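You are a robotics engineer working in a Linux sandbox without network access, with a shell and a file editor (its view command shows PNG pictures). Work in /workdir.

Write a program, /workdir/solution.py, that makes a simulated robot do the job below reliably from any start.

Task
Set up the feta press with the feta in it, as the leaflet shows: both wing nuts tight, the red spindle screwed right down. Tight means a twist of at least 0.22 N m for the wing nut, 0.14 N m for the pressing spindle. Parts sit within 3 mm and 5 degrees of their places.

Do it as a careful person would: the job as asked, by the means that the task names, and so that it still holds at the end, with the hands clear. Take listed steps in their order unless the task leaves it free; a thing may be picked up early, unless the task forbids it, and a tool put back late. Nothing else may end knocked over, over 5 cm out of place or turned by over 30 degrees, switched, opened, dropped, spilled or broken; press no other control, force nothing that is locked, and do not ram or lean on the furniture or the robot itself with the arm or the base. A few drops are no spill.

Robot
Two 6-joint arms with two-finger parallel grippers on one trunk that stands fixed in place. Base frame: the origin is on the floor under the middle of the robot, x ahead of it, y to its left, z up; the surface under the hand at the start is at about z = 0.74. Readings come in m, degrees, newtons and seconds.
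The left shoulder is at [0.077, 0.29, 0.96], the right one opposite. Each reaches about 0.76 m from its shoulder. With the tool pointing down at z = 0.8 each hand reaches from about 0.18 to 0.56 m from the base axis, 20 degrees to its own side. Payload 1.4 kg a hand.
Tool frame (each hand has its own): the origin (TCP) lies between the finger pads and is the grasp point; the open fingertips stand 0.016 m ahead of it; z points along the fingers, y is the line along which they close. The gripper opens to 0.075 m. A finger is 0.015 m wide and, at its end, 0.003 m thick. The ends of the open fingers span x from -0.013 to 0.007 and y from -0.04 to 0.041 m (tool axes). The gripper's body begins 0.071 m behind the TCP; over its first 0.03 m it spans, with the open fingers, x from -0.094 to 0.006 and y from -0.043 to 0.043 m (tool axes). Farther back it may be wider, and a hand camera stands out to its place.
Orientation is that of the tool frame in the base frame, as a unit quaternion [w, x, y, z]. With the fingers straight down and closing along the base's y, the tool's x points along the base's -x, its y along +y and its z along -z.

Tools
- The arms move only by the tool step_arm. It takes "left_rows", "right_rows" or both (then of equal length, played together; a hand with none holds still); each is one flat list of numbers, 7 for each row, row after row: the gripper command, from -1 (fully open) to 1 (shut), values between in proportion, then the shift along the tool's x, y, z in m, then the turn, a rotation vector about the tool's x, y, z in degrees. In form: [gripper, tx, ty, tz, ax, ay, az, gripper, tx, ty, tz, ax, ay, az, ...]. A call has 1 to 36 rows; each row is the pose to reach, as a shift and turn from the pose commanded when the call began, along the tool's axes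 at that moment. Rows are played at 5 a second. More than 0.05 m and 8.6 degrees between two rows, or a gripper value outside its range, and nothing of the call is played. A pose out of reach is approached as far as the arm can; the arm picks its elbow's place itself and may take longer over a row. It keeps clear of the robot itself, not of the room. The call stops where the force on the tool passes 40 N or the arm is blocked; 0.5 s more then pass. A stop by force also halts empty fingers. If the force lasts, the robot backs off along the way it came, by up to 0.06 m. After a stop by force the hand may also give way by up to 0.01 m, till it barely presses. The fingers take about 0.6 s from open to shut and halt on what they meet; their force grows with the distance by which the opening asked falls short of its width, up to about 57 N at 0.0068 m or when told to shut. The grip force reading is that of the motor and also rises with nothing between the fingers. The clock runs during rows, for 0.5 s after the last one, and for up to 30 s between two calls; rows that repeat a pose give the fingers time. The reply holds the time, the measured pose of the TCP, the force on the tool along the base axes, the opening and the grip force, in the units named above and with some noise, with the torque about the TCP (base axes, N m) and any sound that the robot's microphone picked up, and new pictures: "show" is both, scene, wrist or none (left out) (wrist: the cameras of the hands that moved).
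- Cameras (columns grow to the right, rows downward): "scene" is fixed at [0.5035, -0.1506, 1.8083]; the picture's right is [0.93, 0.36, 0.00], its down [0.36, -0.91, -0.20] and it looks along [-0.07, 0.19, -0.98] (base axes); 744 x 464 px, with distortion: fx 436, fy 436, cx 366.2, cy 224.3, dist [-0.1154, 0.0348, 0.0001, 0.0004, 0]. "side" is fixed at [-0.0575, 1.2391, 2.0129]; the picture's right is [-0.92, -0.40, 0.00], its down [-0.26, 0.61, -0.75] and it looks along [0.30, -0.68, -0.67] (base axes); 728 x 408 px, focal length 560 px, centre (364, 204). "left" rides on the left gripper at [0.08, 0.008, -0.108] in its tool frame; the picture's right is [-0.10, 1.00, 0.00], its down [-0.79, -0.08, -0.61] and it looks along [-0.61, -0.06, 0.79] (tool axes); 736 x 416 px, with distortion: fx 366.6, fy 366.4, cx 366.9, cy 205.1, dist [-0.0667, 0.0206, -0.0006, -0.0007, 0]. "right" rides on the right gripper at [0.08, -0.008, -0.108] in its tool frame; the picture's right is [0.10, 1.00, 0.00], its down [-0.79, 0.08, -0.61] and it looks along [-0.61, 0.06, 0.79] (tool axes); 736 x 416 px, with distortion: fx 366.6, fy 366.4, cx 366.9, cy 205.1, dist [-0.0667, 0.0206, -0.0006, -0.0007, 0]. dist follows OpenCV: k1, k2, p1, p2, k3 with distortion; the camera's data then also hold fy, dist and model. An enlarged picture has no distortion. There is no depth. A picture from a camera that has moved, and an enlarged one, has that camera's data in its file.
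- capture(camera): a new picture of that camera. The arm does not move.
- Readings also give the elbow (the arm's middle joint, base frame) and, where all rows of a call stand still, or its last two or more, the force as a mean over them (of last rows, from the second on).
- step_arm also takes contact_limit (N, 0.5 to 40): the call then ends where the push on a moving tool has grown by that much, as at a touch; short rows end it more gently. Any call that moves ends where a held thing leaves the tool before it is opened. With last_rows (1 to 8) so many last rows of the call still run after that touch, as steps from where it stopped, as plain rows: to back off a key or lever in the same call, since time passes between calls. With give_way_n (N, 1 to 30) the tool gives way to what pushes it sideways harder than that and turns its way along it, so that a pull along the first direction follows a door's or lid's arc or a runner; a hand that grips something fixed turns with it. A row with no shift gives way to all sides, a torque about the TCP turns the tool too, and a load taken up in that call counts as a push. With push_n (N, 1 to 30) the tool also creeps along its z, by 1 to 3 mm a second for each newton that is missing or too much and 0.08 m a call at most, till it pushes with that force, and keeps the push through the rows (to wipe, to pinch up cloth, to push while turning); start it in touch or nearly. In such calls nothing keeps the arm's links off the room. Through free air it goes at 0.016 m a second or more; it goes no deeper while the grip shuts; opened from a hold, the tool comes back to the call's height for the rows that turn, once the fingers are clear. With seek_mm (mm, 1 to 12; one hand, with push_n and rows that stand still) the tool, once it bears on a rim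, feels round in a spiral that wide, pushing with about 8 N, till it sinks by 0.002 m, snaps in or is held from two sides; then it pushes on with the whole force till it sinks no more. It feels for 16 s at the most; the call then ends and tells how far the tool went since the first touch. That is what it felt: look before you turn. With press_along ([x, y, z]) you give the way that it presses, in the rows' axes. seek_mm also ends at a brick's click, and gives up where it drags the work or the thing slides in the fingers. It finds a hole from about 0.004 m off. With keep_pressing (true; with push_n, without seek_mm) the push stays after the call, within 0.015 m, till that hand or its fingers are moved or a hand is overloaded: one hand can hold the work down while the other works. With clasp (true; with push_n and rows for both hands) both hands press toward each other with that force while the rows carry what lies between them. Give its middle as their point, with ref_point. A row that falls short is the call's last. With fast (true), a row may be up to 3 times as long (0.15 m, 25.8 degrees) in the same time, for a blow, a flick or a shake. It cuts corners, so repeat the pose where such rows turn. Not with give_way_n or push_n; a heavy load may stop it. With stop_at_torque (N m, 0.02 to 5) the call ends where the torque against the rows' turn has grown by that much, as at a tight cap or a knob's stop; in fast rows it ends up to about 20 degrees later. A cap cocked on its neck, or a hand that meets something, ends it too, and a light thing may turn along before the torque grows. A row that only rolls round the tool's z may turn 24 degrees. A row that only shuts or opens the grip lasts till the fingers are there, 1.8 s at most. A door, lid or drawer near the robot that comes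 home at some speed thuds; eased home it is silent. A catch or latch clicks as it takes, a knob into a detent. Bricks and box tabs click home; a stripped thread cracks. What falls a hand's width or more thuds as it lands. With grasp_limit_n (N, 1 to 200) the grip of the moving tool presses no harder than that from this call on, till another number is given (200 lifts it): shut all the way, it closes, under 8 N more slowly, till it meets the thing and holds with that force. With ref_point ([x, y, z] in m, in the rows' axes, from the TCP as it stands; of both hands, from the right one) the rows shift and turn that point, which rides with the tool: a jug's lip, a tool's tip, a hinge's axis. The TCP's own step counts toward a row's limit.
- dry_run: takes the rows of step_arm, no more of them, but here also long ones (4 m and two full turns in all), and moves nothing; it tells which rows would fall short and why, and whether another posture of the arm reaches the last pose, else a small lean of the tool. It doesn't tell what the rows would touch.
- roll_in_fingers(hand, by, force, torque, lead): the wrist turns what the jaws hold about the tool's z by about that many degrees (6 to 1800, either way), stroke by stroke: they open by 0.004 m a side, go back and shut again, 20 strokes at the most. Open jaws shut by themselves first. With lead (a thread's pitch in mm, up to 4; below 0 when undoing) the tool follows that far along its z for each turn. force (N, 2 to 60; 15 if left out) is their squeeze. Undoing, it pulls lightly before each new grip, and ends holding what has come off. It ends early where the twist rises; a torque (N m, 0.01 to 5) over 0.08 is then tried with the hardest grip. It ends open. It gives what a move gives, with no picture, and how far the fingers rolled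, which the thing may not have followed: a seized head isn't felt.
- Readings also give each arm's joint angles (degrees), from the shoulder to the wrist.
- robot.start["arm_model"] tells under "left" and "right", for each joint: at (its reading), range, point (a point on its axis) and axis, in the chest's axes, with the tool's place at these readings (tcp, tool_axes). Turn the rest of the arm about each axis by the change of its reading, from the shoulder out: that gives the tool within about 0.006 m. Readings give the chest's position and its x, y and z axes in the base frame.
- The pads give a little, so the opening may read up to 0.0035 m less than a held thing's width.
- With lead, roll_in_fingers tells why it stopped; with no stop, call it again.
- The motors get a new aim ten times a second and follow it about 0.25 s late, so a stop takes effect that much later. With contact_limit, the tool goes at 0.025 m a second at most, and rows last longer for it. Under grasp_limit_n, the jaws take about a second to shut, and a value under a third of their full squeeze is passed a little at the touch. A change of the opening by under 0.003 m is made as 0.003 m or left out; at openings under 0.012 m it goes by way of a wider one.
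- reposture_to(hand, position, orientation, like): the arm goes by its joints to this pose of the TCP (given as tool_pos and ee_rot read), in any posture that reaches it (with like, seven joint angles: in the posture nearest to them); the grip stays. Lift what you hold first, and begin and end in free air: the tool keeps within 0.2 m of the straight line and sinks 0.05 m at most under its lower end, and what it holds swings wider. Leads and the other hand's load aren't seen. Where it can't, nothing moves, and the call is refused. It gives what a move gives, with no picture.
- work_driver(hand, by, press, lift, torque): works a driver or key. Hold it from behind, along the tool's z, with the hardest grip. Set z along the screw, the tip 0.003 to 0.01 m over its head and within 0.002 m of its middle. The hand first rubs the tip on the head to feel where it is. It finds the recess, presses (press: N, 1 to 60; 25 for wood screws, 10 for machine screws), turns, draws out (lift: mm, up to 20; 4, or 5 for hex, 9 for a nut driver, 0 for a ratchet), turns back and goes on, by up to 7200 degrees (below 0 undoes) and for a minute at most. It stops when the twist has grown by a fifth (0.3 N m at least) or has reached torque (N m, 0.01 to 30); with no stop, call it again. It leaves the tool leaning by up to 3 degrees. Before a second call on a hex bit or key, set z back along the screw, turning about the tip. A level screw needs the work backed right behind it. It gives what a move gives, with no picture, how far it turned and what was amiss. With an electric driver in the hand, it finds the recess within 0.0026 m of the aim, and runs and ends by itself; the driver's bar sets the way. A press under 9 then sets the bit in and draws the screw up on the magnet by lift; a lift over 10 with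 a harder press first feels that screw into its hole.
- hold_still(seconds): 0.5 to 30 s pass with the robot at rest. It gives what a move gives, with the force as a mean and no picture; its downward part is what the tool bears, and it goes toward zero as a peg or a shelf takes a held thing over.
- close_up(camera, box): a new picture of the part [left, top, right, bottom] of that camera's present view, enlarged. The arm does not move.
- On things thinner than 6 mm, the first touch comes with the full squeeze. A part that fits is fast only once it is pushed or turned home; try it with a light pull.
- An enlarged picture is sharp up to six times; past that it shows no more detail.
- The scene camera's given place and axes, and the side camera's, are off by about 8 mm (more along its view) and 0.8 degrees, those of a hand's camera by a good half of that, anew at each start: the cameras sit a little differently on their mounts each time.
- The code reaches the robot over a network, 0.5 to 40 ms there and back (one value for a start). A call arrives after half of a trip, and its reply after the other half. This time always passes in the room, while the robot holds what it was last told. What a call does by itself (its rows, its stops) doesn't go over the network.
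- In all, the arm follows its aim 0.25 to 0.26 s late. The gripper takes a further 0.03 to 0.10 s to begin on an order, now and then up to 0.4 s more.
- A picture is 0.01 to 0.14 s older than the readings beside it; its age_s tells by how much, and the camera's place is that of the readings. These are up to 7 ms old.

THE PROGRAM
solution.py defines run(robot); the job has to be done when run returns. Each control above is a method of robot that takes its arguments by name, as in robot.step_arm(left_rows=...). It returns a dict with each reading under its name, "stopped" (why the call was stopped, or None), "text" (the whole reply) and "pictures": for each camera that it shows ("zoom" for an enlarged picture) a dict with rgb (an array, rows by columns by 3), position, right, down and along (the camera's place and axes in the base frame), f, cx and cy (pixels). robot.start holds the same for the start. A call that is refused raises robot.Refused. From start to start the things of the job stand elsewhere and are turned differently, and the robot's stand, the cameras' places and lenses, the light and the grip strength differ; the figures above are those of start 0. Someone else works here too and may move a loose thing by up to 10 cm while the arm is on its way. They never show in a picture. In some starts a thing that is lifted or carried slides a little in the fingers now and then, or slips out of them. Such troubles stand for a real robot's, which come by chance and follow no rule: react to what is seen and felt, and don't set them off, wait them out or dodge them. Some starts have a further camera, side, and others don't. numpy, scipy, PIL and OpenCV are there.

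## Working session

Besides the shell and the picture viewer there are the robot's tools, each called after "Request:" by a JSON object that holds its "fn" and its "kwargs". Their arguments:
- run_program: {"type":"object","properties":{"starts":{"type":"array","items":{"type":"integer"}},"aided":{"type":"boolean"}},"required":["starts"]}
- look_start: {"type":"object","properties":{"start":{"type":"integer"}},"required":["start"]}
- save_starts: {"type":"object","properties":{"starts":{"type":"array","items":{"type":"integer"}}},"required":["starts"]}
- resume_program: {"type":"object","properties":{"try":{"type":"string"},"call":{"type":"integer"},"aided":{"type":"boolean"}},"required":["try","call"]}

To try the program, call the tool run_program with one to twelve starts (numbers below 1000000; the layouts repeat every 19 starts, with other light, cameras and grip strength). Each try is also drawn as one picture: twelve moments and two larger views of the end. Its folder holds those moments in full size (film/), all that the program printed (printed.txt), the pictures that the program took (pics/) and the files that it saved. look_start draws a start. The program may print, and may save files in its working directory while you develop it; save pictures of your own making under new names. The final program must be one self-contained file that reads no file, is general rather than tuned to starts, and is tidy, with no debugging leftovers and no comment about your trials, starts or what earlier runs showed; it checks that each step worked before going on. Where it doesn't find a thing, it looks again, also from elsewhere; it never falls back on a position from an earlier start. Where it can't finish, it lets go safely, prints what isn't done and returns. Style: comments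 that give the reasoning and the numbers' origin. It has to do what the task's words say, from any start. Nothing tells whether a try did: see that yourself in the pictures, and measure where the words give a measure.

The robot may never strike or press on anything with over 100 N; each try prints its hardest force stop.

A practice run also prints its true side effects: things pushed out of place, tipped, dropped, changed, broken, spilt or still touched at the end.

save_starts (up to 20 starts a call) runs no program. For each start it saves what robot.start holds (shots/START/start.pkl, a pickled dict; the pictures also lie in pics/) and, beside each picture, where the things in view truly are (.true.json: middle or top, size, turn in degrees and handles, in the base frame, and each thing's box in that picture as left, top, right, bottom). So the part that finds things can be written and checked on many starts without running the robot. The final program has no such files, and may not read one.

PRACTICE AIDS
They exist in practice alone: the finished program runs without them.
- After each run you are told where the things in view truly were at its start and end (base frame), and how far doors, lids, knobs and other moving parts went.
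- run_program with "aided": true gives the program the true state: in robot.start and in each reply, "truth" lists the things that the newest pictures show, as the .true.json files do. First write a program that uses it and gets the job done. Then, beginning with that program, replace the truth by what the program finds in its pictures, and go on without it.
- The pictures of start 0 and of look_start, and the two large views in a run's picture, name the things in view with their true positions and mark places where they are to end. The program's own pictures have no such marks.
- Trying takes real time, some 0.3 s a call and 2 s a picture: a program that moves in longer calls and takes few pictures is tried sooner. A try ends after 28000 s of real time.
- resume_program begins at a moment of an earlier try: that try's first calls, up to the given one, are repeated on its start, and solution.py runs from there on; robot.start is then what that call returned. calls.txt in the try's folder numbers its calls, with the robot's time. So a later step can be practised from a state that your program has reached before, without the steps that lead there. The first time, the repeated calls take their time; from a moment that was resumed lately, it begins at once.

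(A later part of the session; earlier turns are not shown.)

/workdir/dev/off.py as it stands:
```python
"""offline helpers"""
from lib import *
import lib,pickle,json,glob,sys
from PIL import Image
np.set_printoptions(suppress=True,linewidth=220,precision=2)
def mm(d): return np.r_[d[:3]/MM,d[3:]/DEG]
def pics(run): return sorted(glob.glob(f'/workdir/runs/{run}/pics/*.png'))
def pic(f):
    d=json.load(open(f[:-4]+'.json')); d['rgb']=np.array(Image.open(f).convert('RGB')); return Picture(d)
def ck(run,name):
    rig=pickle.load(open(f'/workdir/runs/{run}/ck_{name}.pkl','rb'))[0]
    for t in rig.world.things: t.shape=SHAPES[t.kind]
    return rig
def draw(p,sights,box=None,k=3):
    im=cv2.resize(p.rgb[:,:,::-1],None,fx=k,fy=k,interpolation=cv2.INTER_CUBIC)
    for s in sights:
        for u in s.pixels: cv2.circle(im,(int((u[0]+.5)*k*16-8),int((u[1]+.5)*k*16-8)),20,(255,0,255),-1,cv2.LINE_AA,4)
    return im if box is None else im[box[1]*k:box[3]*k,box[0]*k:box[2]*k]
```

```bash
cd /workdir; cat dev/src/p85*.py dev/src/p90*.py; cat dev/dv.py
```

```text
# --------------------------------------------------------------------------------------
# Screwing
# --------------------------------------------------------------------------------------
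class Thread:
    """In mm: pitch; the height on the base at which the part meets its thread, and at which it is down;
    the height and width of the pinch on it. first, period: the turns (degrees) of the fingers round it
    at which they fit. torque: where to stop (N m). slant: the most that the tool may lean as it is set on."""

    def __init__(self, pitch, mouth, home, pinch, width, first, period, torque, slant):
        self.pitch, self.mouth, self.home, self.width = np.array([pitch, mouth, home, width]) * MM
        self.torque, self.slant = torque, slant
        # The wrist lies 44 mm beside the fingers. Leaning towards the camera brings it over the thread, which saves reach.
        turns = [rot(Z, yaw) @ DOWN @ rot(Y, -lean) for yaw in range(first, first + 360, period) for lean in (0, 8, 16)]
        self.grasps = np.array([pose(pinch * MM * Z - 11 * MM * R[:, 2], R) for R in turns])


# The torques are half as much again as asked for, and short of the 0.55 N m that turn the whole press.
# A nut's hub creeps in the pads till a wing bears on a finger, 16 degrees on; half of that is given ahead.
THREADS = {"nut": Thread(1.25, 134, 124.8, 9.5, 17, -8, 180, 0.33, 35), "spindle": Thread(4, 124.8, 104, 56, 42.3, 0, 60, 0.22, 62)}
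CLEAR_OF_WINGS = 0.06  # the opening for turning back round a nut (42 mm) or the knob (47 mm)
NOTCH = 6  # degrees a row; the torque stop acts 0.25 s late, by when this adds 0.1 N m


def screwed(centre, degrees, sink=0.0):
    """A clockwise turn, as seen from above, about the vertical through centre."""
    return pose(centre - sink * Z, rot(Z, -degrees)) @ pose(-centre)


def arcs(arm, centre, tools, margin=4):
    """By how many degrees the arm can screw on from each tool pose; below zero, it can't get there."""
    free = leeway(arm.aims(np.array([screwed(centre, NOTCH * k) @ tools for k in range(35)]))) > margin
    return NOTCH * (np.cumprod(free, 0).sum(0) - 1)


class Fitter(Hauler):
    def turn(self, arm, centre, T, angles, pitch=0.0, **options):
        """Leads the tool through T, screwed on by each of the angles."""
        readings = [forward(arm.hand, arm.aim(screwed(centre, a, pitch * a / 360) @ T))[0] for a in angles]
        return self.play(arm, readings + readings[-1:], **options)

    def stroke(self, arm, thing, side, **options):
        """Screws the held part on as far as the arm goes, and lets go of it. Tells whether it has met the torque."""
        world, thread = self.world, THREADS[thing.kind]
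        centre = apply(world.base.T, np.array([side * ROD_X, 0, thread.mouth]))
        angles = np.arange(NOTCH, max(arcs(arm, centre, arm.T[None], margin=0)[0], NOTCH) + 1, NOTCH)
        clear = Relief(world).gripper_lack(np.array([screwed(centre, a) @ arm.T for a in angles]), CLEAR_OF_WINGS) < MARGINS[0]
        stopped = self.turn(arm, centre, arm.T, angles[:max(np.cumprod(clear).sum(), 1)], thread.pitch, **options)
        on_base = inv(world.base.T) @ thing.T
        world.reset(thing, world.base.T @ pose((side * ROD_X, 0, on_base[2, 3]), rot(Z, yaw_of(on_base))), spread((0.2, 0.2, 1), (0.3, 0.3, 4)), world.base)
        world.loosen(world.base, NUDGED)
        arm.held = None
        self.jaws(arm, CLEAR_OF_WINGS)
        return "torque" in (stopped or "")

    def start_thread(self, thing, side):
        """Sets the part on its thread and gives it a first turn under a light push."""
        thread, relief = THREADS[thing.kind], Relief(self.world, [thing])

        def suits(arm, seat, grasps):
            arc = np.zeros(len(grasps))
            upright = -grasps[:, 2, 2] > np.cos(thread.slant * DEG)
            arc[upright] = arcs(arm, seat.T[:3, 3], seat.T @ grasps[upright])
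            for a in (35, 70):
                k = np.flatnonzero(arc >= 70)
                arc[k] *= relief.gripper_lack(screwed(seat.T[:3, 3], a) @ seat.T @ grasps[k], CLEAR_OF_WINGS) < 0
            return np.where(arc >= 70, (np.maximum(180 - arc, 0) / 90) ** 2, np.inf)

        seats = [Seat(self.world.base, pose((side * ROD_X, 0, thread.mouth), rot(Z, yaw)), suits=suits) for yaw in range(0, 360, 15)]
        arm, seat = self.fetch(thing, seats)
        for aside in np.vstack([0 * Z, 0 * Z, ring(2 * MM, 0, n=4)]):
            self.steer(arm, shifted(seat.T @ inv(thing.local), aside + 3 * MM * Z), 0.5 * MM)
            self.lower(arm, 14 * MM, 4)
            if misfit(thing, seat)[1] < -1.3 * MM:  # the thread's tapered start takes it in by 2.5 mm
                break
            self.move(arm, moved(arm.T, up=HOVER))
            self.check_aim(arm, seat)
        else:
            raise Trouble(f"the {thing.kind} doesn't find its thread")
        self.world.tie(thing, self.world.base, seat.T, spread((1, 1, 1000), 90))
        self.stroke(arm, thing, side, push_n=3)
        self.move(arm, moved(arm.T, back=BACK_OFF))

    def next_grip(self, thing, busy):
        """The arm and grasp that allow the longest stroke; the busy arm and an upright tool are preferred."""
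        thread = THREADS[thing.kind]
        tools = thing.T @ thread.grasps
        clear = Relief(self.world, [thing]).gripper_lack(tools, CLEAR_OF_WINGS) < MARGINS[0]
        arc = np.array([arcs(arm, thing.T[:3, 3], tools) for arm in self.arms]) * clear
        worth = np.minimum(arc, 190) - 500 * (1 + thread.grasps[:, 2, 2]) + 60 * np.array([[arm is busy] for arm in self.arms])
        arm, k = np.unravel_index(np.where(arc >= 2 * NOTCH, worth, -np.inf).argmax(), arc.shape)
        if arc[arm, k] < 2 * NOTCH:
            raise Trouble(f"the {thing.kind} is out of reach for turning")
        return self.arms[arm], thread.grasps[k]

    def screw_down(self, thing, side):
        """Turns the part stroke by stroke, till it has met the torque in two strokes running."""
        thread, busy, stops = THREADS[thing.kind], None, 0
        for _ in range(int((thread.mouth - thread.home) / thread.pitch * 3) + 8):
            arm, grasp = self.next_grip(thing, busy)
            if arm is busy:
                T = thing.T @ grasp
                back = wrap(yaw_of(T[:, 1:]) - yaw_of(arm.T[:, 1:]) - 100) + 100
                self.turn(arm, thing.T[:3, 3], T, np.linspace(back, 0, int(abs(back) / 15) + 2), fast=True)
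                self.find_in_place(arm, thing)
                self.steer(arm, thing.T @ grasp)
            else:
                if busy:
                    self.move(busy, moved(busy.T, back=BACK_OFF))
                self.approach(arm, thing, grasp, CLEAR_OF_WINGS - WIDE)
            busy, height = arm, thing.local[2, 3]
            self.grip(arm, thing, thread.width, 60)
            self.world.attach(thing, arm, STILL)
            push = {"push_n": 3} if height > thread.mouth - 4.5 * MM else {}  # the thread may not have caught yet
            stops = stops + 1 if self.stroke(arm, thing, side, stop_at_torque=thread.torque, **push) else 0
            if stops == 2:
                break
        self.move(arm, moved(arm.T, back=BACK_OFF))
        self.find_in_place(arm, thing)
        high = thing.local[2, 3] - thread.home
        if stops < 2 or high > 2.5 * MM:
            raise Trouble(f"the {thing.kind} is {high / MM:.0f} mm from down and {'stuck' if stops else 'not tight'}")

    def find_in_place(self, arm, thing):
        """Measures a part on its thread, which may not have followed the fingers all the way."""
        picture = self.snap(arm)
        self.check_press(picture, arm.camera, thing)
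        if not self.look_at(arm, thing, STILL, SCREWED, picture=picture):
            raise Lost(thing, "isn't on its thread")


# --------------------------------------------------------------------------------------
# The job
# --------------------------------------------------------------------------------------
# In the leaflet's order. For each kind, in mm: what guides it, its height on that, how far above that
# its guides begin, from how high it may be let go, and how far off the base's middle it may end.
STACK = {"tray": ("base", 25, 5.7, 2, 2.3), "drain": ("base", 28, 14.6, 5, 1.5), "mould": ("drain", 6, 21.5, 2, 2.6),
         "feta": ("mould", 0, 55, 32, 4), "plate": ("mould", 40.3, 14.7, 2, 3), "tube": ("base", 25, 109, 10, 3), "bar": ("base", 111, 23, 3, 3)}


STEPS_OF_LEAFLET = [("tray", 0), ("drain", 0), ("mould", 0), ("feta", 0), ("plate", 0), ("tube", 1), ("tube", -1), ("bar", 0),
                    ("nut", 1), ("nut", -1), ("spindle", 0)]  # with the side, for what goes on a rod


class Job(Fitter):
    def __init__(self, robot):
        super().__init__(robot)
        self.undone, self.loose = list(STEPS_OF_LEAFLET), []

    def seats_for(self, thing, side):
        guide, *sizes = STACK[thing.kind]
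        height, entry, fall, within = np.array(sizes) * MM
        return [Seat(self.world.all(guide)[0], pose((side * ROD_X, 0, height), rot(Z, yaw)), entry, fall, within)
                for yaw in range(0, 360, 30 if side else 180)]

    def stack(self, thing, side):
        seats = self.seats_for(thing, side)
        if not (thing.parent is self.world.base and any(sits(thing, seat) for seat in seats)):
            arm, seat = self.fetch(thing, seats)
            self.insert(arm, seat)
            self.release(arm, seat)
            if not sits(thing, seat):
                aside, above, turn = misfit(thing, seat)
                raise Trouble(f"the {thing.kind} sits {aside / MM:.1f} mm aside, {above / MM:.1f} mm high and {turn:.1f} degrees askew")

    def mount(self, thing, side):
        if thing not in self.world.things:
            self.find_again(thing)
        self.bring_within_reach()
        if thing.kind in STACK:
            return self.stack(thing, side)
        if not on_thread(thing):
            self.start_thread(thing, side)
        self.screw_down(thing, side)

    def find_on_press(self, thing):
        """Looks from two sides whether the thing is about where it was believed to be on the press."""
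        arm = min((arm for arm in self.arms if not arm.held), key=lambda arm: np.linalg.norm(HIP[arm.hand] - self.world.base.T[:3, 3]))
        if thing.parent is not self.world.base:
            self.world.attach(thing, self.world.base, STILL)
        return any(self.look_at(arm, thing, spread(1, 2), spread(8, 10), picture=self.look_over_press(arm, roll)) for roll in (-60, 60))

    def recover(self, trouble, again):
        """again: whether the last try has failed too; then a load is put down, to be taken anew."""
        lost = getattr(trouble, "thing", None)
        near_press = lost in self.loose and np.linalg.norm(gap(lost.T, self.world.base.T)[:2]) < 0.13 and lost in self.world.things
        for arm in self.arms:
            if arm.held and (arm.held is lost or again):
                self.shed(arm)
        if isinstance(trouble, Blocked):
            self.take_stock()
        if lost and not (near_press and self.find_on_press(lost)):
            self.find_again(lost)

    def persist(self, step, *arguments, tries=8):
        """Runs a step till it works, putting right between the tries what can be put right."""
        trouble = None
        for k in range(tries):
            try:
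                if trouble:
                    self.recover(trouble, k % 3 == 0)
                return step(*arguments)
            except Trouble as error:
                trouble = error
        raise trouble

    def prepare(self):
        self.loose = [thing for thing in self.persist(self.survey, tries=2) if thing is not self.world.base]
        for arm in self.arms:
            self.persist(self.calibrate, arm)

    def assemble(self):
        while self.undone:
            kind, side = self.undone[0]
            thing = max((t for t in self.loose if t.kind == kind), key=lambda t: t in self.world.things)
            self.persist(self.mount, thing, side)
            self.loose.remove(thing)
            self.undone.pop(0)

    def stand_clear(self):
        for arm in self.arms:
            if arm.held:
                self.shed(arm)
        for arm in self.arms:
            self.park(arm)


def run(robot):
    job = Job(robot)
    try:
        job.prepare()
        job.assemble()
        print("The press is set up.")
    except Trouble as trouble:
        print(f"Stopped, since {trouble}. Not done: {', '.join(kind for kind, _ in job.undone)}.")
    try:
        job.persist(job.stand_clear, tries=3)
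    except Trouble as trouble:
        print(f"The hands may not be clear, since {trouble}.")
"""Development wrapper: logging, truth, checkpoints."""
import sys,os,time,pickle,glob,traceback,functools
import lib
from lib import *
np.set_printoptions(suppress=True,linewidth=220,precision=1)
KIND={'press base':'base','drip tray':'tray','drain plate':'drain','cheese mould':'mould','feta block':'feta','pressing plate':'plate','spacer tube':'tube','cross bar':'bar','wing nut':'nut','pressing spindle':'spindle','green prep board':'green board','white prep board':'white board'}
S=dict(n=0,t=0,f=None,pic=0,depth=0)
def log(*a):
    if S['f'] is None: S['f']=open('log.txt','w',buffering=1)
    print('%4d %6.1f'%(S['n'],S['t'])+' '*S['depth'],*a,file=S['f'])
def mm(d): return np.r_[d[:3]/MM,d[3:]/DEG]
def overlay(w,pic,cam,name,things=None,scale=1):
    im=pic.rgb[:,:,::-1].copy()
    for t in things or w.things:
        if t.shape is None or (things is None and t.kind in('cradle','peg')): continue
        s=Sight(pic,cam.T,t.shape,t.T,w.blockers(t,cam))
        if len(s.edge):
            for u in s.pixels: cv2.circle(im,(int(u[0]*16),int(u[1]*16)),12,(255,0,255),-1,cv2.LINE_AA,4)
    os.makedirs('ov',exist_ok=True); cv2.imwrite('ov/'+name+'.jpg',cv2.resize(im,None,fx=scale,fy=scale,interpolation=cv2.INTER_AREA))
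def patch(cls,name):
    def deco(f):
        old=getattr(cls,name)
        @functools.wraps(old)
        def new(*a,**k): return f(old,*a,**k)
        setattr(cls,name,new)
    return deco
@patch(Rig,'call')
def _(old,s,control,**a):
    S['n']+=1; before={x.hand:x.read for x in s.arms}
    try: r=old(s,control,**a)
    except Exception as e:
        log('REFUSED',control,e); raise
    S['t']=r.get('time_s',S['t']); S['last']=r
    if 'truth' in r and r['truth']: S['truth']=r['truth']
    if control not in('capture','close_up'):
        with open('moves.pkl','ab') as f: pickle.dump((S['n'],control,a,before,{k:v for k,v in r.items() if k not in('pictures','truth')}),f)
        hs=[h for h in HANDS if h+'_rows' in a] or [a.get('hand','left')]
        for h in hs:
            arm=s.world.arms[h]; o={k:v for k,v in a.items() if not k.endswith('rows')}
            log(control[:4],h[0],len(a.get(h+'_rows',[]))//7,o or '','p',arm.T[:3,3]/MM,'q',arm.q.round().astype(int),'w%.1f g%.0f'%(arm.width/MM,arm.squeeze),'F',r.get(h+'_mean force',r[h+'_wrist_force']),'M',r[h+'_torque'],('STOP '+str(r['stopped']).replace('the force on the tool changed by as much as was asked','touch')[:110]) if r['stopped'] else '')
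        extra=[l for l in r['text'].split('\n') if not l.startswith(('time_s','left_','right_','chest','truth','left joints allow','right joints allow','stopped in row')) and l.strip()]
        if extra: log('   text:',' | '.join(extra)[:500])
    return r
FITS=[]
@patch(Fit,'__init__')
def _(old,s,*a,**k):
    old(s,*a,**k); FITS.append(s); del FITS[:-5]
@patch(Rig,'measure')
def _(old,s,thing,picture,camera,*slacks,**kw):
    FITS.clear(); w=s.world; T0=inv(camera.T)@thing.T; L0=thing.T; r=old(s,thing,picture,camera,*slacks,**kw)
    if r is not None:
        d=gap(L0,thing.T if False else camera.T@T0); d=gap(camera.T@T0,thing.T); c=np.sqrt(np.diag(w.doubt(thing,camera)))
        log('  see',thing.kind,camera.kind,'f%d'%picture.f[0],r,' '.join('[%.2f %.2f n%d]'%(f.support,f.tint,len(f.sight.edge)) for f in FITS),'d',mm(d),'sd',mm(c))
        if S.get('ov',1) and (slacks or r is False) and camera.kind!='scene': overlay(w,picture,camera,'%04d_%s'%(S['n'],thing.kind.replace(' ','')),[thing])
    elif slacks: log('  see',thing.kind,'out of sight')
    return r
@patch(Rig,'steer')
def _(old,s,arm,T,within=MM):
    old(s,arm,T,within); log('  steer miss',mm(gap(T,arm.T)))
@patch(Rig,'route')
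def _(old,s,arm,goal):
    t=time.process_time(); r=old(s,arm,goal); log('  route rows',len(r),'cpu %.1f'%(time.process_time()-t)); return r
def trace(cls,*names):
    for name in names:
        def f(old,s,*a,name=name,**k):
            log('>>',name,*[getattr(x,'kind',None) or getattr(x,'hand','') for x in a]); S['depth']+=1
            try: return old(s,*a,**k)
            except Trouble as e:
                log('!!',name,e); raise
            finally: S['depth']-=1
        patch(cls,name)(f)
trace(Hands,'take','hover','insert','release','shed'); trace(Surveyor,'calibrate','survey','find_again','search')
@patch(lib,'next_leg')
def _(old,world,thing,seats,known=()):
    t=time.process_time(); r=old(world,thing,seats,known)
    if r: log('leg',thing.kind,r[0].hand,'grasp',r[1][:3,3]/MM,'z',r[1][:3,2].round(2).tolist(),'y',r[1][:3,1].round(2).tolist(),'direct' if r[3] in seats else 'via %s'%(r[3].T[:3,3]/MM),'cpu %.1f'%(time.process_time()-t))
    return r
def compare(w,truth):
    out=[]
    for t in w.things:
        c=apply(t.T,t.shape.middle); e=[c-o['centre'] for o in truth if KIND.get(o['name'])==t.kind]
        if e: out.append('%s %s'%(t.kind,(min(e,key=np.linalg.norm)/MM).round().astype(int)))
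    return ' '.join(out)
def save(rig,name):
    r=rig.robot; rig.robot=None; pickle.dump((rig,S['n']),open('ck_%s.pkl'%name,'wb')); rig.robot=r; log('CHECKPOINT',name,'after call',S['n'])
def resume(robot):
    """the checkpoint whose time and readings match robot.start"""
    if robot.start['time_s']==0: return None,None
    k=os.getcwd().split('start')[-1]; best=None
    for f in sorted(glob.glob('/workdir/runs/*_start%s/ck_*.pkl'%k),reverse=True):
        try: rig,n=pickle.load(open(f,'rb'))
        except Exception: continue
        e=max(np.linalg.norm(a.read[:3,3]-robot.start[a.hand+'_tool_pos']) for a in rig.arms)+abs(getattr(rig,'_t',0)-robot.start['time_s'])*1e-4
        if best is None or e<best[0]-1e-7: best=e,rig,n,f
    e,rig,n,f=best
    for t in rig.world.members:
        if getattr(t,'kind',None) in SHAPES: t.shape=SHAPES[t.kind]
    rig.robot=robot; S['n']=n; log('resumed',f,e); return rig,f.split('ck_')[-1][:-4]
_save=save
def save(rig,name): rig._t=S['t']; _save(rig,name)
trace(Job,'stack','recover')
def report(R):
    w=R.world; b=w.base
    return ' '.join('%s%s'%(t.kind[:3],np.r_[t.local[:3,3]/MM,wrap(yaw_of(t.local),180)].round(1).tolist()) for t in w.things if t.parent is b)
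trace(Fitter,'start_thread','screw_down')
@patch(Fitter,'stroke')
def _(old,s,arm,thing,side,**k):
    q=arm.q[5]; r=old(s,arm,thing,side,**k); log('### stroke roll %.0f..%.0f lean %.0f z %.1f'%(q,arm.q[5],angle_between(arm.T[:3,2],-Z),thing.local[2,3]/MM),r); return r
trace(Hauler,'drag'); trace(Job,'find_on_press'); trace(Surveyor,'take_stock')
@patch(lib,'plan_drag')
def _(old,world):
    r=old(world); log('plan_drag',r[0].hand,'grasp',r[1][:3,3]/MM,'z',r[1][:3,2].round(2).tolist(),'from',world.base.T[:2,3]/MM,'%.0f'%yaw_of(world.base.T),'to',r[3][-1][:2,3]/MM,'%.0f'%yaw_of(r[3][-1]),'stretch %.3f'%stretch(*flat(r[3][-1]))); return r
@patch(Job,'persist')
def _(old,s,step,*a,**k):
    name=step.__name__
    if name=='mount' and not S.get('first'): save(s,'%s%s'%(a[0].kind,a[1] or ''))
    S['first']=False
    if name=='mount' and S.get('until')==a[0].kind: raise Trouble('(until)')
    return old(s,step,*a,**k)
@patch(Job,'recover')
def _(old,s,trouble,again):
    S.setdefault('troubles',[]).append('%d:%s'%(S['n'],str(trouble).replace('the ','')[:42])); log('TROUBLE',trouble); return old(s,trouble,again)
def main(robot,until=None):
    R,name=resume(robot); S['until']=until; t0=time.time()
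    try:
        if R is None: R=Job(robot); R.prepare()
        else: S['first']=True
        R.assemble(); print('DONE',end=' ')
    except Trouble as e: print('GAVE UP',R.undone[0],e); log('GAVE UP',e)
    except Exception as e: print('CRASH',repr(e)); log(traceback.format_exc()[-1500:])
    try: R.persist(R.stand_clear,tries=3)
    except Exception as e: print('CLEAR',repr(e)); log(traceback.format_exc()[-1500:])
    log('END',report(R)); print('real %.0f cpu %.0f'%(time.time()-t0,time.process_time()),S.get('troubles',''))
```

```bash
cd /workdir; cat dev/src/p40*.py dev/src/p50*.py
```

```text
# --------------------------------------------------------------------------------------
# The arms. Joints: swing, shoulder, elbow, wrist pitch, wrist yaw, roll; lengths from arm_model.
# --------------------------------------------------------------------------------------
HIP = {"left": np.array([0.06, 0.3, 0.96]), "right": np.array([0.06, -0.3, 0.96])}  # swing axis at shoulder height
SHOULDER, UPPER, FORE, CRANK, WRIST = 0.02, 0.264, 0.2522, 13.76, 0.0738
TCP = np.array([0.0443, 0, 0.1665])  # from the wrist yaw joint, in the tool's axes
# A little inside the joints' ranges; past these values of elbow and pitch the controller leans the tool.
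LOWEST, HIGHEST = np.array([-140, -60, 36, -80, -80, -116]), np.array([140, 110, 168, 83, 80, 116])


def forward(hand, q):
    """The tool's pose at joint angles q, and each joint's point and axis."""
    swing, shoulder, elbow, pitch, yaw, roll = q * DEG
    out, aside = np.array([np.cos(swing), np.sin(swing), 0]), np.array([-np.sin(swing), np.cos(swing), 0])
    leans = [shoulder, shoulder + elbow - CRANK * DEG, shoulder + elbow + pitch, shoulder + elbow + pitch + np.pi / 2]
    upper, fore, wrist, across = np.sin(leans)[:, None] * out + np.cos(leans)[:, None] * Z
    points = np.cumsum([HIP[hand], SHOULDER * out, UPPER * upper, FORE * fore, WRIST * wrist, 0 * Z], 0)
    z, y = np.cos(yaw) * wrist + np.sin(yaw) * aside, np.cos(yaw) * aside - np.sin(yaw) * wrist
    R = np.array([np.cos(roll) * across + np.sin(roll) * y, np.cos(roll) * y - np.sin(roll) * across, z]).T
    return pose(points[5] + R @ TCP, R), points, np.array([Z, aside, aside, aside, -across, z])


def joints(hand, T):
    """Joint angles for one tool pose or an array of them; out of reach, the elbow's is below its range."""
    x, z = T[..., :3, 0], T[..., :3, 2]
    w = T[..., :3, 3] - T[..., :3, :3] @ TCP - HIP[hand]
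    swing = np.arctan2(w[..., 1], w[..., 0])
    cos, sin = np.cos(swing), np.sin(swing)
    yaw = np.arcsin(np.clip(z[..., 1] * cos - z[..., 0] * sin, -1, 1))
    lean = np.arctan2(z[..., 0] * cos + z[..., 1] * sin, z[..., 2]) % (2 * np.pi)
    across = np.stack([np.cos(lean) * cos, np.cos(lean) * sin, -np.sin(lean)], -1)
    roll = np.arctan2(-np.sum(across * T[..., :3, 1], -1), np.sum(across * x, -1))
    u = np.hypot(w[..., 0], w[..., 1]) - SHOULDER - WRIST * np.sin(lean)
    v = w[..., 2] - WRIST * np.cos(lean)
    far = np.hypot(u, v)
    shoulder = np.arctan2(u, v) - np.arccos(np.clip((UPPER ** 2 + far ** 2 - FORE ** 2) / (2 * UPPER * far), -1, 1))
    elbow = np.arccos(np.clip((far ** 2 - UPPER ** 2 - FORE ** 2) / (2 * UPPER * FORE), -1, 1)) + CRANK * DEG
    return np.stack([swing, shoulder, elbow, lean - shoulder - elbow, yaw, roll], -1) / DEG


def leeway(q):
    """Degrees to the nearest joint limit."""
    return np.minimum(q - LOWEST, HIGHEST - q).min(-1)


def weight_torques(T, points, axes):
    """Rough torques (N m) of the arm's own weight on its joints, which its sag goes with."""
    middles = np.vstack([(points[1:4] + points[2:5]) / 2, points[4], apply(T, np.array([-0.04, 0, -0.09]))])
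    weights = 9.8 * np.array([1.2, 1.0, 0.45, 0.4, 0.7])
    return np.array([axes[j] @ np.cross(weights[k:] @ (middles[k:] - points[j]), -Z) for j, k in enumerate([0, 0, 1, 2, 3, 4])])


def about(p):
    """Takes a small motion (shift, turn about the origin) to the same motion as (shift, turn about p)."""
    A = np.eye(6)
    A[:3, 3:] = -skew(p)
    return A


def turned(R):
    return np.kron(np.eye(2), R)


def spread(mm, degrees):
    """A covariance of nudges; one figure or three for each half."""
    return np.diag(np.r_[np.ones(3) * mm * MM, np.ones(3) * degrees * DEG] ** 2)


# --------------------------------------------------------------------------------------
# One Kalman filter over the poses of all things and cameras and over the arms' errors
# --------------------------------------------------------------------------------------
class Thing:
    """Something with a pose on a parent: None (the room), another Thing or an Arm."""

    def __init__(self, world, kind, local, cov, parent=None):
        self.kind, self.shape, self.local, self.parent = kind, SHAPES.get(kind), local, parent
        self.index = world.grow(cov, self)

    @property
    def T(self):
        return self.local if self.parent is None else self.parent.T @ self.local

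    def slopes(self, n):
        """How the filter's n unknowns move this thing."""
        J = np.zeros((6, n)) if self.parent is None else self.parent.slopes(n)
        J[:, self.index] = about(-self.T[:3, 3]) @ turned(np.eye(3) if self.parent is None else self.parent.T[:3, :3])
        return J

    def correct(self, d):
        self.local = nudge(self.local, d)


class Arm:
    """The true tool pose is the read one with: an offset in each joint, a sag of each joint by its
    torque, a shift of the whole arm, a small rest that is new in each posture, and the play in the
    swing joint's gears, by which it lags behind its motor."""
    REST = np.r_[np.full(3, 0.7 * MM), np.full(3, 0.25 * DEG), 0.05 * DEG]
    PLAY = 0.12  # degrees to either side, as the hand's camera shows after moves to and fro

    def __init__(self, world, hand, reply):
        self.hand, self.world, self.parent = hand, world, None
        self.grip, self.held, self.pinch, self.asked = -1.0, None, 0.0, None  # pinch: the opening with which it took hold
        self.errors, self.lag = np.r_[np.zeros(6), np.array([0, 0, 0, 0.4, 0, 0]) * DEG, np.zeros(10)], 0.0
        sigmas = np.r_[np.array([1, 1, 1, 3, 2, 3, 0, 0.2, 0.2, 0.4, 0.4, 0.2]) * DEG, [0.008] * 3, self.REST]
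        self.index = world.grow(np.diag(sigmas ** 2), self)
        self.read = None
        self.note(reply)
        self.camera = Thing(world, hand, inv(self.read) @ Picture(reply["pictures"][hand]).told, spread(4.5, 0.35), self)

    def note(self, reply):
        w, x, y, z = reply[self.hand + "_ee_rot"]
        read = pose(reply[self.hand + "_tool_pos"], Rotation.from_quat([x, y, z, w]).as_matrix())
        q = joints(self.hand, read)
        if self.read is not None:
            moved, swung = gap(self.read, read), q[0] - self.q[0]
            self.lag = np.clip(self.lag - swung, -self.PLAY, self.PLAY)
            keep = np.exp(-np.r_[[np.linalg.norm(moved[:3]) / 0.2 + np.linalg.norm(moved[3:]) / (60 * DEG)] * 6, abs(swung) / self.PLAY])
            rest, P = self.index[15:], self.world.P
            self.errors[15:] *= keep
            P[rest] *= keep[:, None]
            P[:, rest] *= keep
            P[rest, rest] += (1 - keep ** 2) * self.REST ** 2
        self.read, self.q = read, q
        self.width, self.squeeze = reply[self.hand + "_gripper_width"], reply[self.hand + "_gripper_force"]
        self.force = np.array(reply.get(self.hand + "_mean force", reply[self.hand + "_wrist_force"]))
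        self.correct(0)

    def bent(self, q):
        """By how many degrees the joints truly stand past these readings."""
        bent = (self.errors[:6] + self.errors[6:12] * weight_torques(*forward(self.hand, q))) / DEG
        bent[0] += self.lag + self.errors[21] / DEG
        return bent

    def true(self, q):
        return nudge(shifted(forward(self.hand, q + self.bent(q))[0], self.errors[12:15]), self.errors[15:21])

    def aim(self, T):
        """The joint readings at which the tool truly is at T. A swing of under 0.04 degrees (0.3 mm) isn't
        worth crossing the play for."""
        q = joints(self.hand, shifted(nudge(T, -self.errors[15:21]), -self.errors[12:15]))
        q = q - self.bent(q - self.bent(q))
        swing = q[0] - self.q[0]
        q[0] += self.lag + np.sign(swing) * self.PLAY if abs(swing) > 0.04 else -swing
        return q

    def aims(self, tools):
        """The same to a degree, for many poses at once."""
        return joints(self.hand, tools - np.pad(self.errors[12:15, None], ((0, 1), (3, 0)))) - self.bent(np.array([0, 30, 70, 65, 0, 0]))

    def correct(self, d):
        self.errors = self.errors + d
        self.T = self.true(self.q)

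    def slopes(self, n):
        T, points, axes = forward(self.hand, self.q + self.bent(self.q))
        turns = np.c_[np.cross(points + self.errors[12:15], axes), axes].T
        J = np.zeros((6, n))
        J[:, self.index] = np.c_[turns, turns * weight_torques(T, points, axes), np.eye(6)[:, :3], about(-self.T[:3, 3]), turns[:, 0]]
        return J


class World:
    FLOOR = spread(0.1, 0.08)  # what one fit is good for at best, given the shapes' own errors

    def __init__(self, start):
        self.P, self.members = np.zeros((0, 0)), []
        self.arms = {hand: Arm(self, hand, start) for hand in HANDS}
        self.scene = Thing(self, "scene", Picture(start["pictures"]["scene"]).told, spread((7, 7, 12), 0.6))
        self.things, self.base = [], None
        self.edge = 0.15  # x of the table's front edge; it can't be nearer than the robot's own beam

    def grow(self, cov, member):
        n = len(self.P)
        self.P = np.pad(self.P, (0, len(cov)))
        self.P[n:, n:] = cov
        self.members.append(member)
        return np.arange(n, len(self.P))

    def add(self, kind, T, cov):
        self.things.append(Thing(self, kind, T, cov))
        return self.things[-1]

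    def all(self, *kinds):
        return [t for t in self.things if t.kind in kinds]

    def group(self, thing):
        """The thing and what rides on it."""
        return [thing] + [t for t in self.things if t.parent is thing]

    def loosen(self, thing, cov):
        """The thing may have moved on its parent by this much (in the room's axes)."""
        R = turned(np.eye(3) if thing.parent is None else thing.parent.T[:3, :3])
        self.P[np.ix_(thing.index, thing.index)] += R.T @ cov @ R

    def reset(self, thing, T, cov, parent=None):
        """Forgets where the thing was."""
        self.P[thing.index] = self.P[:, thing.index] = 0
        thing.parent, thing.local = parent, T if parent is None else inv(parent.T) @ T
        self.loosen(thing, cov)

    def attach(self, thing, parent, cov):
        """From now on the thing moves with this parent."""
        n, T, before = len(self.P), thing.T, thing.slopes(len(self.P))
        thing.parent, thing.local = parent, T if parent is None else inv(parent.T) @ T
        after = thing.slopes(n)
        own = after[:, thing.index].copy()
        after[:, thing.index] = 0
        F = np.eye(n)
        F[thing.index] = np.linalg.solve(own, before - after)
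        self.P = F @ self.P @ F.T
        self.loosen(thing, cov)

    def relative(self, thing, other):
        """How the unknowns nudge the thing as seen from the other (or from the room)."""
        n = len(self.P)
        return about(thing.T[:3, 3]) @ (thing.slopes(n) - (0 if other is None else other.slopes(n)))

    def doubt(self, thing, other=None):
        J = self.relative(thing, other)
        return J @ self.P @ J.T + spread(0.05, 0.05)

    def learn(self, J, info, pull):
        """Takes in a measurement of J @ unknowns, given as its information and information vector."""
        gain = self.P @ J.T @ np.linalg.inv(np.eye(len(J)) + info @ J @ self.P @ J.T)
        d = gain @ pull
        self.P = self.P - gain @ info @ J @ self.P
        self.P = (self.P + self.P.T) / 2
        for member in self.members:
            member.correct(d[member.index])

    def accept(self, thing, camera, fit):
        damp = np.linalg.inv(np.eye(6) + fit.info @ self.FLOOR)
        self.learn(self.relative(thing, camera), damp @ fit.info, damp @ fit.pull)

    def tie(self, thing, other, T, cov):
        """Takes in that the thing, as seen from the other, is at T."""
        info = np.linalg.inv(cov)
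        self.learn(self.relative(thing, other), info, info @ gap(thing.T, T))

    def blockers(self, thing, camera):
        found = [(t.shape, t.T, 0.7 * MM) for t in self.things if t is not thing and t.kind not in FLAT]
        for arm in self.arms.values():
            own = arm is camera.parent
            found += [(RAIL if own and s is PALM else s, T, (0.7 if own else 4) * MM) for s, T in gripper(arm.T, arm.width)]
        return found

    def ground(self, points):
        """The height of the table or board under each point."""
        height = np.full(points.shape[:-1], TABLE)
        for board in self.all("green board", "white board"):
            height[(np.abs(apply(inv(board.T), points)[..., :2]) < board.shape.points.max(0)[:2]).all(-1)] = TABLE + BOARD
        return height

    def settle(self, kind, T):
        """The pose, let down and tipped as it would come to rest, and by how much that is in doubt: much
        where a board's edge decides it, or for the bar, which its cradles hold 10 mm above the board."""
        shape = SHAPES[kind]
        if kind in ON_TABLE + ("bar",):
            return shifted(T, (TABLE + (BOARD + 10 * MM) * (kind == "bar") - T[2, 3]) * Z), spread((0, 0, 4 * (kind == "bar")), 0)
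        middle, arms = apply(T, shape.middle), (shape.cloud - shape.middle) @ T[:3, :3].T
        arms = arms[arms[:, 2] < arms[:, 2].min() + 4 * MM]
        ground = self.ground(middle + arms)
        tips = np.array(list(itertools.product(np.arange(-20, 21, 2), repeat=2)) if np.ptp(ground) else [(0, 0)]) * DEG
        heights = (ground - arms[:, 2] * np.cos(np.linalg.norm(tips, axis=1))[:, None] - np.sin(tips) @ (arms[:, [1, 0]] * [1, -1]).T).max(1)
        best = np.argmin(heights + 1e-3 * np.linalg.norm(tips, axis=1))
        R = Rotation.from_rotvec(np.r_[tips[best], 0]).as_matrix() @ T[:3, :3]
        doubtful = tips[best].any() or np.ptp(self.ground(middle + ring(8 * MM, 0, n=4)))
        return pose(np.r_[middle[:2], heights[best]] - R @ shape.middle, R), spread((0, 0, 1.5), (3, 3, 0)) * bool(doubtful)


# --------------------------------------------------------------------------------------
# Finding things anywhere on the table
# --------------------------------------------------------------------------------------
UPRIGHT, ON_SIDE, ON_END, UPSIDE_DOWN = np.eye(3), rot(X, 90), rot(Y, 90), rot(X, 180)
# How a thing may rest, likeliest first, each with the turn about the vertical after which it looks the same (0: any).
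RESTS = {kind: [(UPRIGHT, 180)] for kind in SHAPES} | {
    "nut": [(ON_SIDE, 360), (UPRIGHT, 180)], "spindle": [(ON_SIDE, 360), (UPRIGHT, 60)], "tube": [(UPRIGHT, 0)], "holder": [(UPRIGHT, 0)]}
# The least share of its edges, and of its surface in its colour, for a fit to count as the thing.
CONVINCING = {"tray": (0.55, 0.0), "feta": (0.45, 0.6), "nut": (0.45, 0.45), "spindle": (0.38, 0.65),
              "white board": (0.3, 0.7), "leaflet": (0.3, 0.4)}
WORKPLACE = 0.15, 0.76, -0.5, 0.72  # x and y of all that the arms can reach on the table


def level(T, kind):
    """T, set straight into the nearest way of resting."""
    rest = max((rest for rest, _ in RESTS[kind]), key=lambda rest: rest[2] @ T[2, :3])
    R = Rotation.align_vectors([Z], [T[:3, :3] @ rest[2]])[0].as_matrix() @ T[:3, :3]
    return pose(apply(T, SHAPES[kind].middle) - R @ SHAPES[kind].middle, R)


def convincing(kind, fit, extra=0.0):
    support, tint = CONVINCING.get(kind, (0.5, 0.55))
    return fit.support >= support + extra and fit.tint >= tint


def mosaic(shots):
    """Enlarged pictures of one camera, joined into one."""
    tiles = [Picture(shot) for shot in shots]
    f = tiles[0].f[0]
    corners = np.array([(np.array([0 * t.size, t.size]) - t.centre) * f / t.f for t in tiles])
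    low = np.floor(corners.min((0, 1)))
    width, height = np.ceil(corners.max((0, 1)) - low).astype(int)
    total, weight = np.zeros((height, width, 3), "f4"), np.zeros((height, width), "f4")
    for t in tiles:
        M = np.c_[np.diag(f / t.f), -t.centre * f / t.f - low]
        fade = np.outer(*[np.minimum(np.arange(n), np.arange(n)[::-1]).clip(0, 40) for n in t.size[::-1]]).astype("f4")
        total += cv2.warpAffine(t.rgb * fade[..., None], M, (width, height))
        weight += cv2.warpAffine(fade, M, (width, height))
    rgb = np.where(weight[..., None] > 0, total / np.maximum(weight, 1e-6)[..., None], 150).astype("u1")
    return Picture(dict(shots[0], rgb=rgb, cx=0.5 - low[0], cy=0.5 - low[1]))


def find_edge(picture, C, before):
    """x of the table's front edge: the nearest line along y, short of x = before, that is darker on its near side."""
    xs, ys = np.arange(0.1, before, MM), np.arange(-0.35, 0.6, 4 * MM)
    points = np.stack(np.broadcast_arrays(xs[:, None], ys, TABLE), -1)
    grey = cv2.remap(picture.fine, picture.project(apply(inv(C), points)).astype("f4"), None, cv2.INTER_LINEAR).mean(2)
    rise = cv2.dilate(grey[4:] - grey[:-4], np.ones((7, 1)))  # the camera's error may slant the line
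    clear = np.clip(rise / 15, 0, 1).mean(1)
    found = np.flatnonzero(clear > max(0.75, clear.max() - 0.1))
    return xs[found[-1]] - 3 * MM if len(found) else None


def scan(world, picture, camera, kind, area, rests=None, height=None):
    """Fits of the kind, best first, with their middle in the area (x from, x to, y from, y to). They rest
    on the table or a board, or at the given height."""
    shape, C = SHAPES[kind], camera.T
    middle = np.array([np.mean(area[:2]), np.mean(area[2:]), TABLE])
    far = np.linalg.norm(C[:3, 3] - middle)
    stride = 2 ** int(np.clip(np.round(np.log2(min(shape.radius / 9, 7 * MM) * picture.f[0] / far)), 1, 4))
    step = stride * far / picture.f[0]
    places = np.stack(np.broadcast_arrays(np.arange(*area[:2], step)[:, None], np.arange(*area[2:], step), TABLE), -1).reshape(-1, 3)
    if kind not in ON_TABLE:
        places[:, 2] = height or world.ground(places) + (10 * MM if kind == "bar" else 0)
    places = places[picture.shows(apply(inv(C), places))]
    if shape.colour not in PALE:  # only where its colour is
        u = np.round(picture.project(apply(inv(C), places + min(shape.middle[2], 0.02) * Z)) / stride).astype(int)
        tint = cv2.dilate(cv2.erode(picture.tint(shape.colour, stride), np.ones((2, 2))), np.ones((int(min(shape.radius, 0.04) / step) * 2 + 1,) * 2))
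        places = places[tint[np.clip(u[:, 1], 0, len(tint) - 1), np.clip(u[:, 0], 0, tint.shape[1] - 1)] > 0.5]
    for other in world.things:
        if other.kind not in FLAT + ("holder",) and not kind.endswith("board"):
            at, corners = apply(inv(other.T), places), other.shape.points
            places = places[(np.abs(at - other.shape.middle) > np.ptp(corners, axis=0) / 2 + np.abs(other.T[2, :3]) * 0.03).any(1)]
    tiles = np.floor(places[:, :2] / (0.25 * far))
    trials = []
    for rest, period in rests or RESTS[kind]:
        laid = shape.points @ rest.T
        foot = np.r_[(laid.max(0) + laid.min(0))[:2] / 2, laid[:, 2].min()]
        turn = 2 * step / np.linalg.norm((laid - foot)[:, :2], axis=1).max() / DEG
        yaws = np.arange(-30, 30, turn) if kind == "leaflet" else np.linspace(0, period, int(period / turn) + 1, endpoint=False)
        for tile, yaw in itertools.product(np.unique(tiles, axis=0), yaws):
            here = places[(tiles == tile).all(1)]
            T = pose(here.mean(0), rot(Z, yaw)) @ pose(-foot, rest)
            sight = Sight(picture, C, shape, T)
            if len(sight.edge) >= 20:
                nudges = np.c_[here - here.mean(0), 0 * here]
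                nudges = nudges[np.argsort(-sight.rate(nudges, stride, 30))[:40]]
                trials += [(score, nudge(T, d)) for score, d in zip(sight.rate(nudges, stride), nudges)]
    trials.sort(key=lambda trial: -trial[0])
    chosen, fits = [], []
    for score, T in trials[:3000]:
        if len(chosen) == 10 or score < 0.6 * trials[0][0]:
            break
        if all(np.linalg.norm(apply(T, shape.middle) - apply(A, shape.middle)) > 3 * step or np.trace(A[:3, :3].T @ T[:3, :3]) < 2.6 for A in chosen):
            chosen.append(T)
    blockers = world.blockers(None, camera)
    for T in chosen:
        T, doubt = (T, 0) if height else world.settle(kind, T)
        cov = spread((step / MM, step / MM, 1), (1, 1, step / shape.radius / DEG)) + 2 * doubt
        fits.append(Fit(picture, C, shape, T, cov, blockers))
    return sorted(fits, key=lambda fit: -fit.score)
```

```bash
cd /workdir; cat dev/mkworld.py dev/tru.py dev/ed.py dev/lg; cat dev/src/p20*.py; cat dev/src/p00*.py | head -30; ls runs | tail -20
```

```text
from off import *
from tru import truth
from dv import KIND
def mkworld(k):
    st=pickle.load(open(f'/workdir/shots/{k}/start.pkl','rb')); w=World(st)
    ts=truth(k)
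    if not any(o['name']=='green prep board' for o in ts): ts.append(dict(name='green prep board',centre=[0.49,-0.09,0.757],yaw=-90,size=[0,0,0]))
    for o in ts:
        kind=KIND.get(o['name'])
        if kind in ('base','green board','white board'):
            w.add(kind,pose((*o['centre'][:2],TABLE),rot(Z,o['yaw'])),LYING)
        elif kind in ('tray','drain','mould','feta','plate','tube','bar'):
            w.add(kind,pose((*o['centre'][:2],TABLE+BOARD),rot(Z,o['yaw'])),LYING)
    w.base=w.all('base')[0]; w.edge=w.base.T[0,3]-0.25
    return w
import json,glob
def truth(k):
    out=[]
    for f in sorted(glob.glob(f'/workdir/shots/{k%19}/pics/*.true.json')):
        for o in json.load(open(f))['things']:
            if not any(o['name']==p['name'] and o['centre']==p['centre'] for p in out): out.append(o)
    return out
def sub(f,a,b,c=1):
    import glob
    f=glob.glob('/workdir/dev/src/'+f+'*')[0]
    s=open(f).read(); assert a in s,(f,a); open(f,'w').write(s.replace(a,b,c))
def swap(f,a,b,new):
    """replaces from the start of a up to the start of b (None: the end)"""
    import glob
    f=glob.glob('/workdir/dev/src/'+f+'*')[0]
    s=open(f).read(); i=s.index(a); j=len(s) if b is None else s.index(b,i+1); open(f,'w').write(s[:i]+new+s[j:])
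#!/bin/bash
# lg run from to  : compact view of a log by call number
grep -v "joints allow a turn about the tool's z of: \[[-0-9., ]*\]$" /workdir/runs/$1/log.txt | awk -v a=${2:-0} -v b=${3:-99999} '($1+0>=a && $1+0<=b) || $1 !~ /^[0-9]+$/' | sed -e 's/  */ /g' -e 's/\[ /[/g' -e 's/ \]/]/g' -e 's/ sd \[.*//' | cut -c1-${4:-210}


# --------------------------------------------------------------------------------------
# The parts, in mm as measured from pictures. Origin: middle of the underside; x: the long side.
# --------------------------------------------------------------------------------------
TABLE = 0.74
BOARD = 12 * MM
ROD_X, ROD_TOP, HUB = 88 * MM, 134 * MM, 8.5 * MM


def base_shape():
    places = [(sx * x, sy * y) for x, y in [(75, 30), (45, 52.5)] for sx in (1, -1) for sy in (1, -1)]
    pins = [np.vstack([cylinder(3.8, 25, 27.2, at, n=16), ring(1.4, 30.7, at, 16)]) for at in places]
    rods = both_ways(cylinder(3.95, 25, 126, (88, 0))) + both_ways(cylinder(3.95, 126, 134, (88, 0)))
    return Shape([(soft_block(110, 62.5, 0, 25, 4), "wood")] + [(p, None) for p in rods + pins],
                 [ring(3.95, 25, at) for at in places + [(88, 0), (-88, 0)]], step=3.5)


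def tray_shape():
    outer, inner = rect(69.7, 47.2, 0, 4.5), rect(67.6, 45.1, 0, 2.4)
    runs = [list(range(k, k + 5)) for k in range(0, 20, 5)] + [[k - 1, k] for k in range(0, 20, 5)]  # corners, then sides
    walls = [np.vstack([outer[run], inner[run]]) for run in runs]
    pieces = [np.vstack([outer, outer + 3 * Z])] + [np.vstack([w, w + 17.6 * Z]) for w in walls]
    return Shape([(p, "steel") for p in pieces], [rect(67, 44.5, 5.8, 2)])  # the floor's fillet gleams


def drain_shape():
    rail = [[x, y, z] for x in (-35, 35) for y, z in [(34, 6), (34, 8.3), (37, 12.7), (39.8, 12.7), (39.8, 6)]]
    tab = [[x, y, z] for y in (-14, 14) for x, z in [(56.6, 6), (56.6, 19.5), (59.6, 27.5), (64.5, 27.5), (64.5, 6)]]
    pieces = [block((-65, 65), (-42.7, 42.7), (0, 6))] + both_ways(np.array(rail)) + both_ways(np.array(tab))
    return Shape([(p, "blue") for p in pieces], [rect(1.4, 24, 6, at=(x, 0)) for x in range(-45, 50, 10)])


def mould_shape():
    walls = both_ways(block((-55.5, 55.5), (29.5, 33), (0, 55))) + both_ways(block((52, 55.5), (-33, 33), (0, 55)))
    return Shape([(p, "yellow") for p in walls])


def nut_shape():
    wing = [[x, y, z] for y in (-1.8, 1.8) for x, z in [(7, 3), (11.7, 3), (20.8, 12.2), (20.8, 20.8), (15, 22.6), (7, 12.8)]]
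    return Shape([(p, "brass") for p in [cylinder(8.5, 0, 13, n=32)] + both_ways(np.array(wing))], [ring(5.1, 13)], step=1.2)


def spindle_shape():
    knob = [cylinder(10, 40.6, 49.4), cylinder(18.3, 49.4, 63)] + [cylinder(6, 49.4, 63, p[:2], n=16) for p in ring(17.5, 0, n=6)]
    return Shape([(cylinder(5.4, 0, 40.6), None)] + [(p, "red") for p in knob], step=1.5)


SHAPES = {
    "base": base_shape(), "tray": tray_shape(), "drain": drain_shape(), "mould": mould_shape(),
    "feta": Shape([(soft_block(50.1, 27.5, 0, 40.3, 4.6), "cream")]),
    "plate": Shape([(block((-50.8, 50.8), (-28.3, 28.3), (0, 7.7)), "wood"), (cylinder(12.9, 7.7, 29.5), "wood")], [ring(9.1, 29.5)], 2),
    "tube": Shape([(cylinder(8.9, 0, 86, n=32), "black")], [ring(4.8, 86)], 2),
    "bar": Shape([(block((-105, 105), (-16, 16), (0, 13.8)), "brown")],
                 [ring(4.7, 13.8, (88, 0)), ring(4.7, 13.8, (-88, 0)), ring(12.1, 13.8), ring(6.5, 13.8)], 2),
    "nut": nut_shape(), "spindle": spindle_shape(),
    "holder": Shape([(cylinder(11, 0, 22, n=32), "white")], [ring(6, 22)], 2),
    "green board": Shape([(block((-124.8, 124.8), (-164.8, 164.8), (0, 12)), "green")], step=7),
    "white board": Shape([(block((-124.8, 124.8), (-164.8, 164.8), (0, 12)), "white")], step=7),
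    "leaflet": Shape([(np.array([[x, y, z] for y in (-210, 210) for x, z in [(-96, 0), (38, 265), (96, 0)]]), "white")], step=9),
    "cradle": Shape([(p, "white") for p in both_ways(block((43, 55), (-23, 23), (-10, 9)))], step=5),
    "peg": Shape([(cylinder(4.5, 0, 14, n=8), "white")]),
}
ON_TABLE = ("green board", "white board", "leaflet", "base")
FLAT = ("green board", "white board", "cradle", "peg")  # these hide nothing

# A finger in the tool's axes, from its tip back: z, x of its two edges, y of its outer and inner face.
FINGER_SECTIONS = [(16, 5.3, -5.5, 2.6, 0), (10.7, 7.3, -10.4, 2.3, 0), (2, 7.2, -18.2, 3.7, 0), (-13.7, 7.5, -31.6, 6.35, 0.8),
                   (-26.6, 7.7, -43, 11.4, 1.5), (-45.1, 7.8, -61, 19.2, 2.9), (-56, 7.8, -100, 25, 2)]
OPEN = 0.075


def finger_pieces(side, width=0.0, bulk=0.0):
    """bulk: how much thicker than at its edge the finger is taken to be, as a share."""
    cuts = [np.array([[front, inner, z], [front, outer * (1 + bulk), z], [back, inner + 2 + bulk * outer, z], [back, inner, z]])
            for z, front, back, outer, inner in FINGER_SECTIONS]
    return [((np.vstack(pair) + width / 2 / MM * Y) * [1, side, 1], "black") for pair in zip(cuts, cuts[1:])]


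def jaws_shape(width):
    """Both fingers as their own camera sees them: only their outlines stand out."""
    shape = Shape(finger_pieces(1, width)[:-1] + finger_pieces(-1, width)[:-1], step=1.5)
    shape.sharp[:] = False
    return shape


FINGERS = {side: Shape(finger_pieces(side, bulk=0.2), step=2) for side in (1, -1)}
PALM = Shape([(block((-103, 8), (-50, 50), (-86, -56)), "black"), (block((-30, 8), (-66, 66), (-75, -55)), "black"),
              (cylinder(31, -215, -86, (-45, 0), n=12), "black"), (block((-20, 75), (-14, 14), (-133, -115)), "black"),
              (soft_block(19, 26, -143, -104, 12) + 88 * X, "black")], step=3)
RAIL = Shape([(block((-103, 8), (-66, 66), (-86, -55)), "black")], step=30)  # what of the palm its own camera sees


def gripper(T, width):
    """The gripper's shapes with their poses, for a tool pose and an opening."""
    return [(FINGERS[side], T @ pose(side * width / 2 * Y)) for side in (1, -1)] + [(PALM, T)]
"""Sets up the feta press as its leaflet shows."""
import functools
import itertools

import cv2
import numpy as np
from scipy.spatial import ConvexHull
from scipy.spatial.transform import Rotation

MM = 0.001
DEG = np.pi / 180
HANDS = ("left", "right")
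X, Y, Z = np.eye(3)


# --------------------------------------------------------------------------------------
# Poses
# --------------------------------------------------------------------------------------
def rot(axis, degrees):
    return Rotation.from_rotvec(np.asarray(axis, float) * degrees * DEG).as_matrix()


def pose(p=(0, 0, 0), R=None):
    T = np.eye(4)
    T[:3, 3] = p
    if R is not None:
        T[:3, :3] = R
    return T


020_start8
021_start8
022_start8
023_start8
024_start8
025_start8
026_start8
027_start8
028_start8
029_start8
030_start19
030_start20
030_start25
030_start29
030_start30
030_start33
031_start19
031_start25
031_start31
031_start33
```

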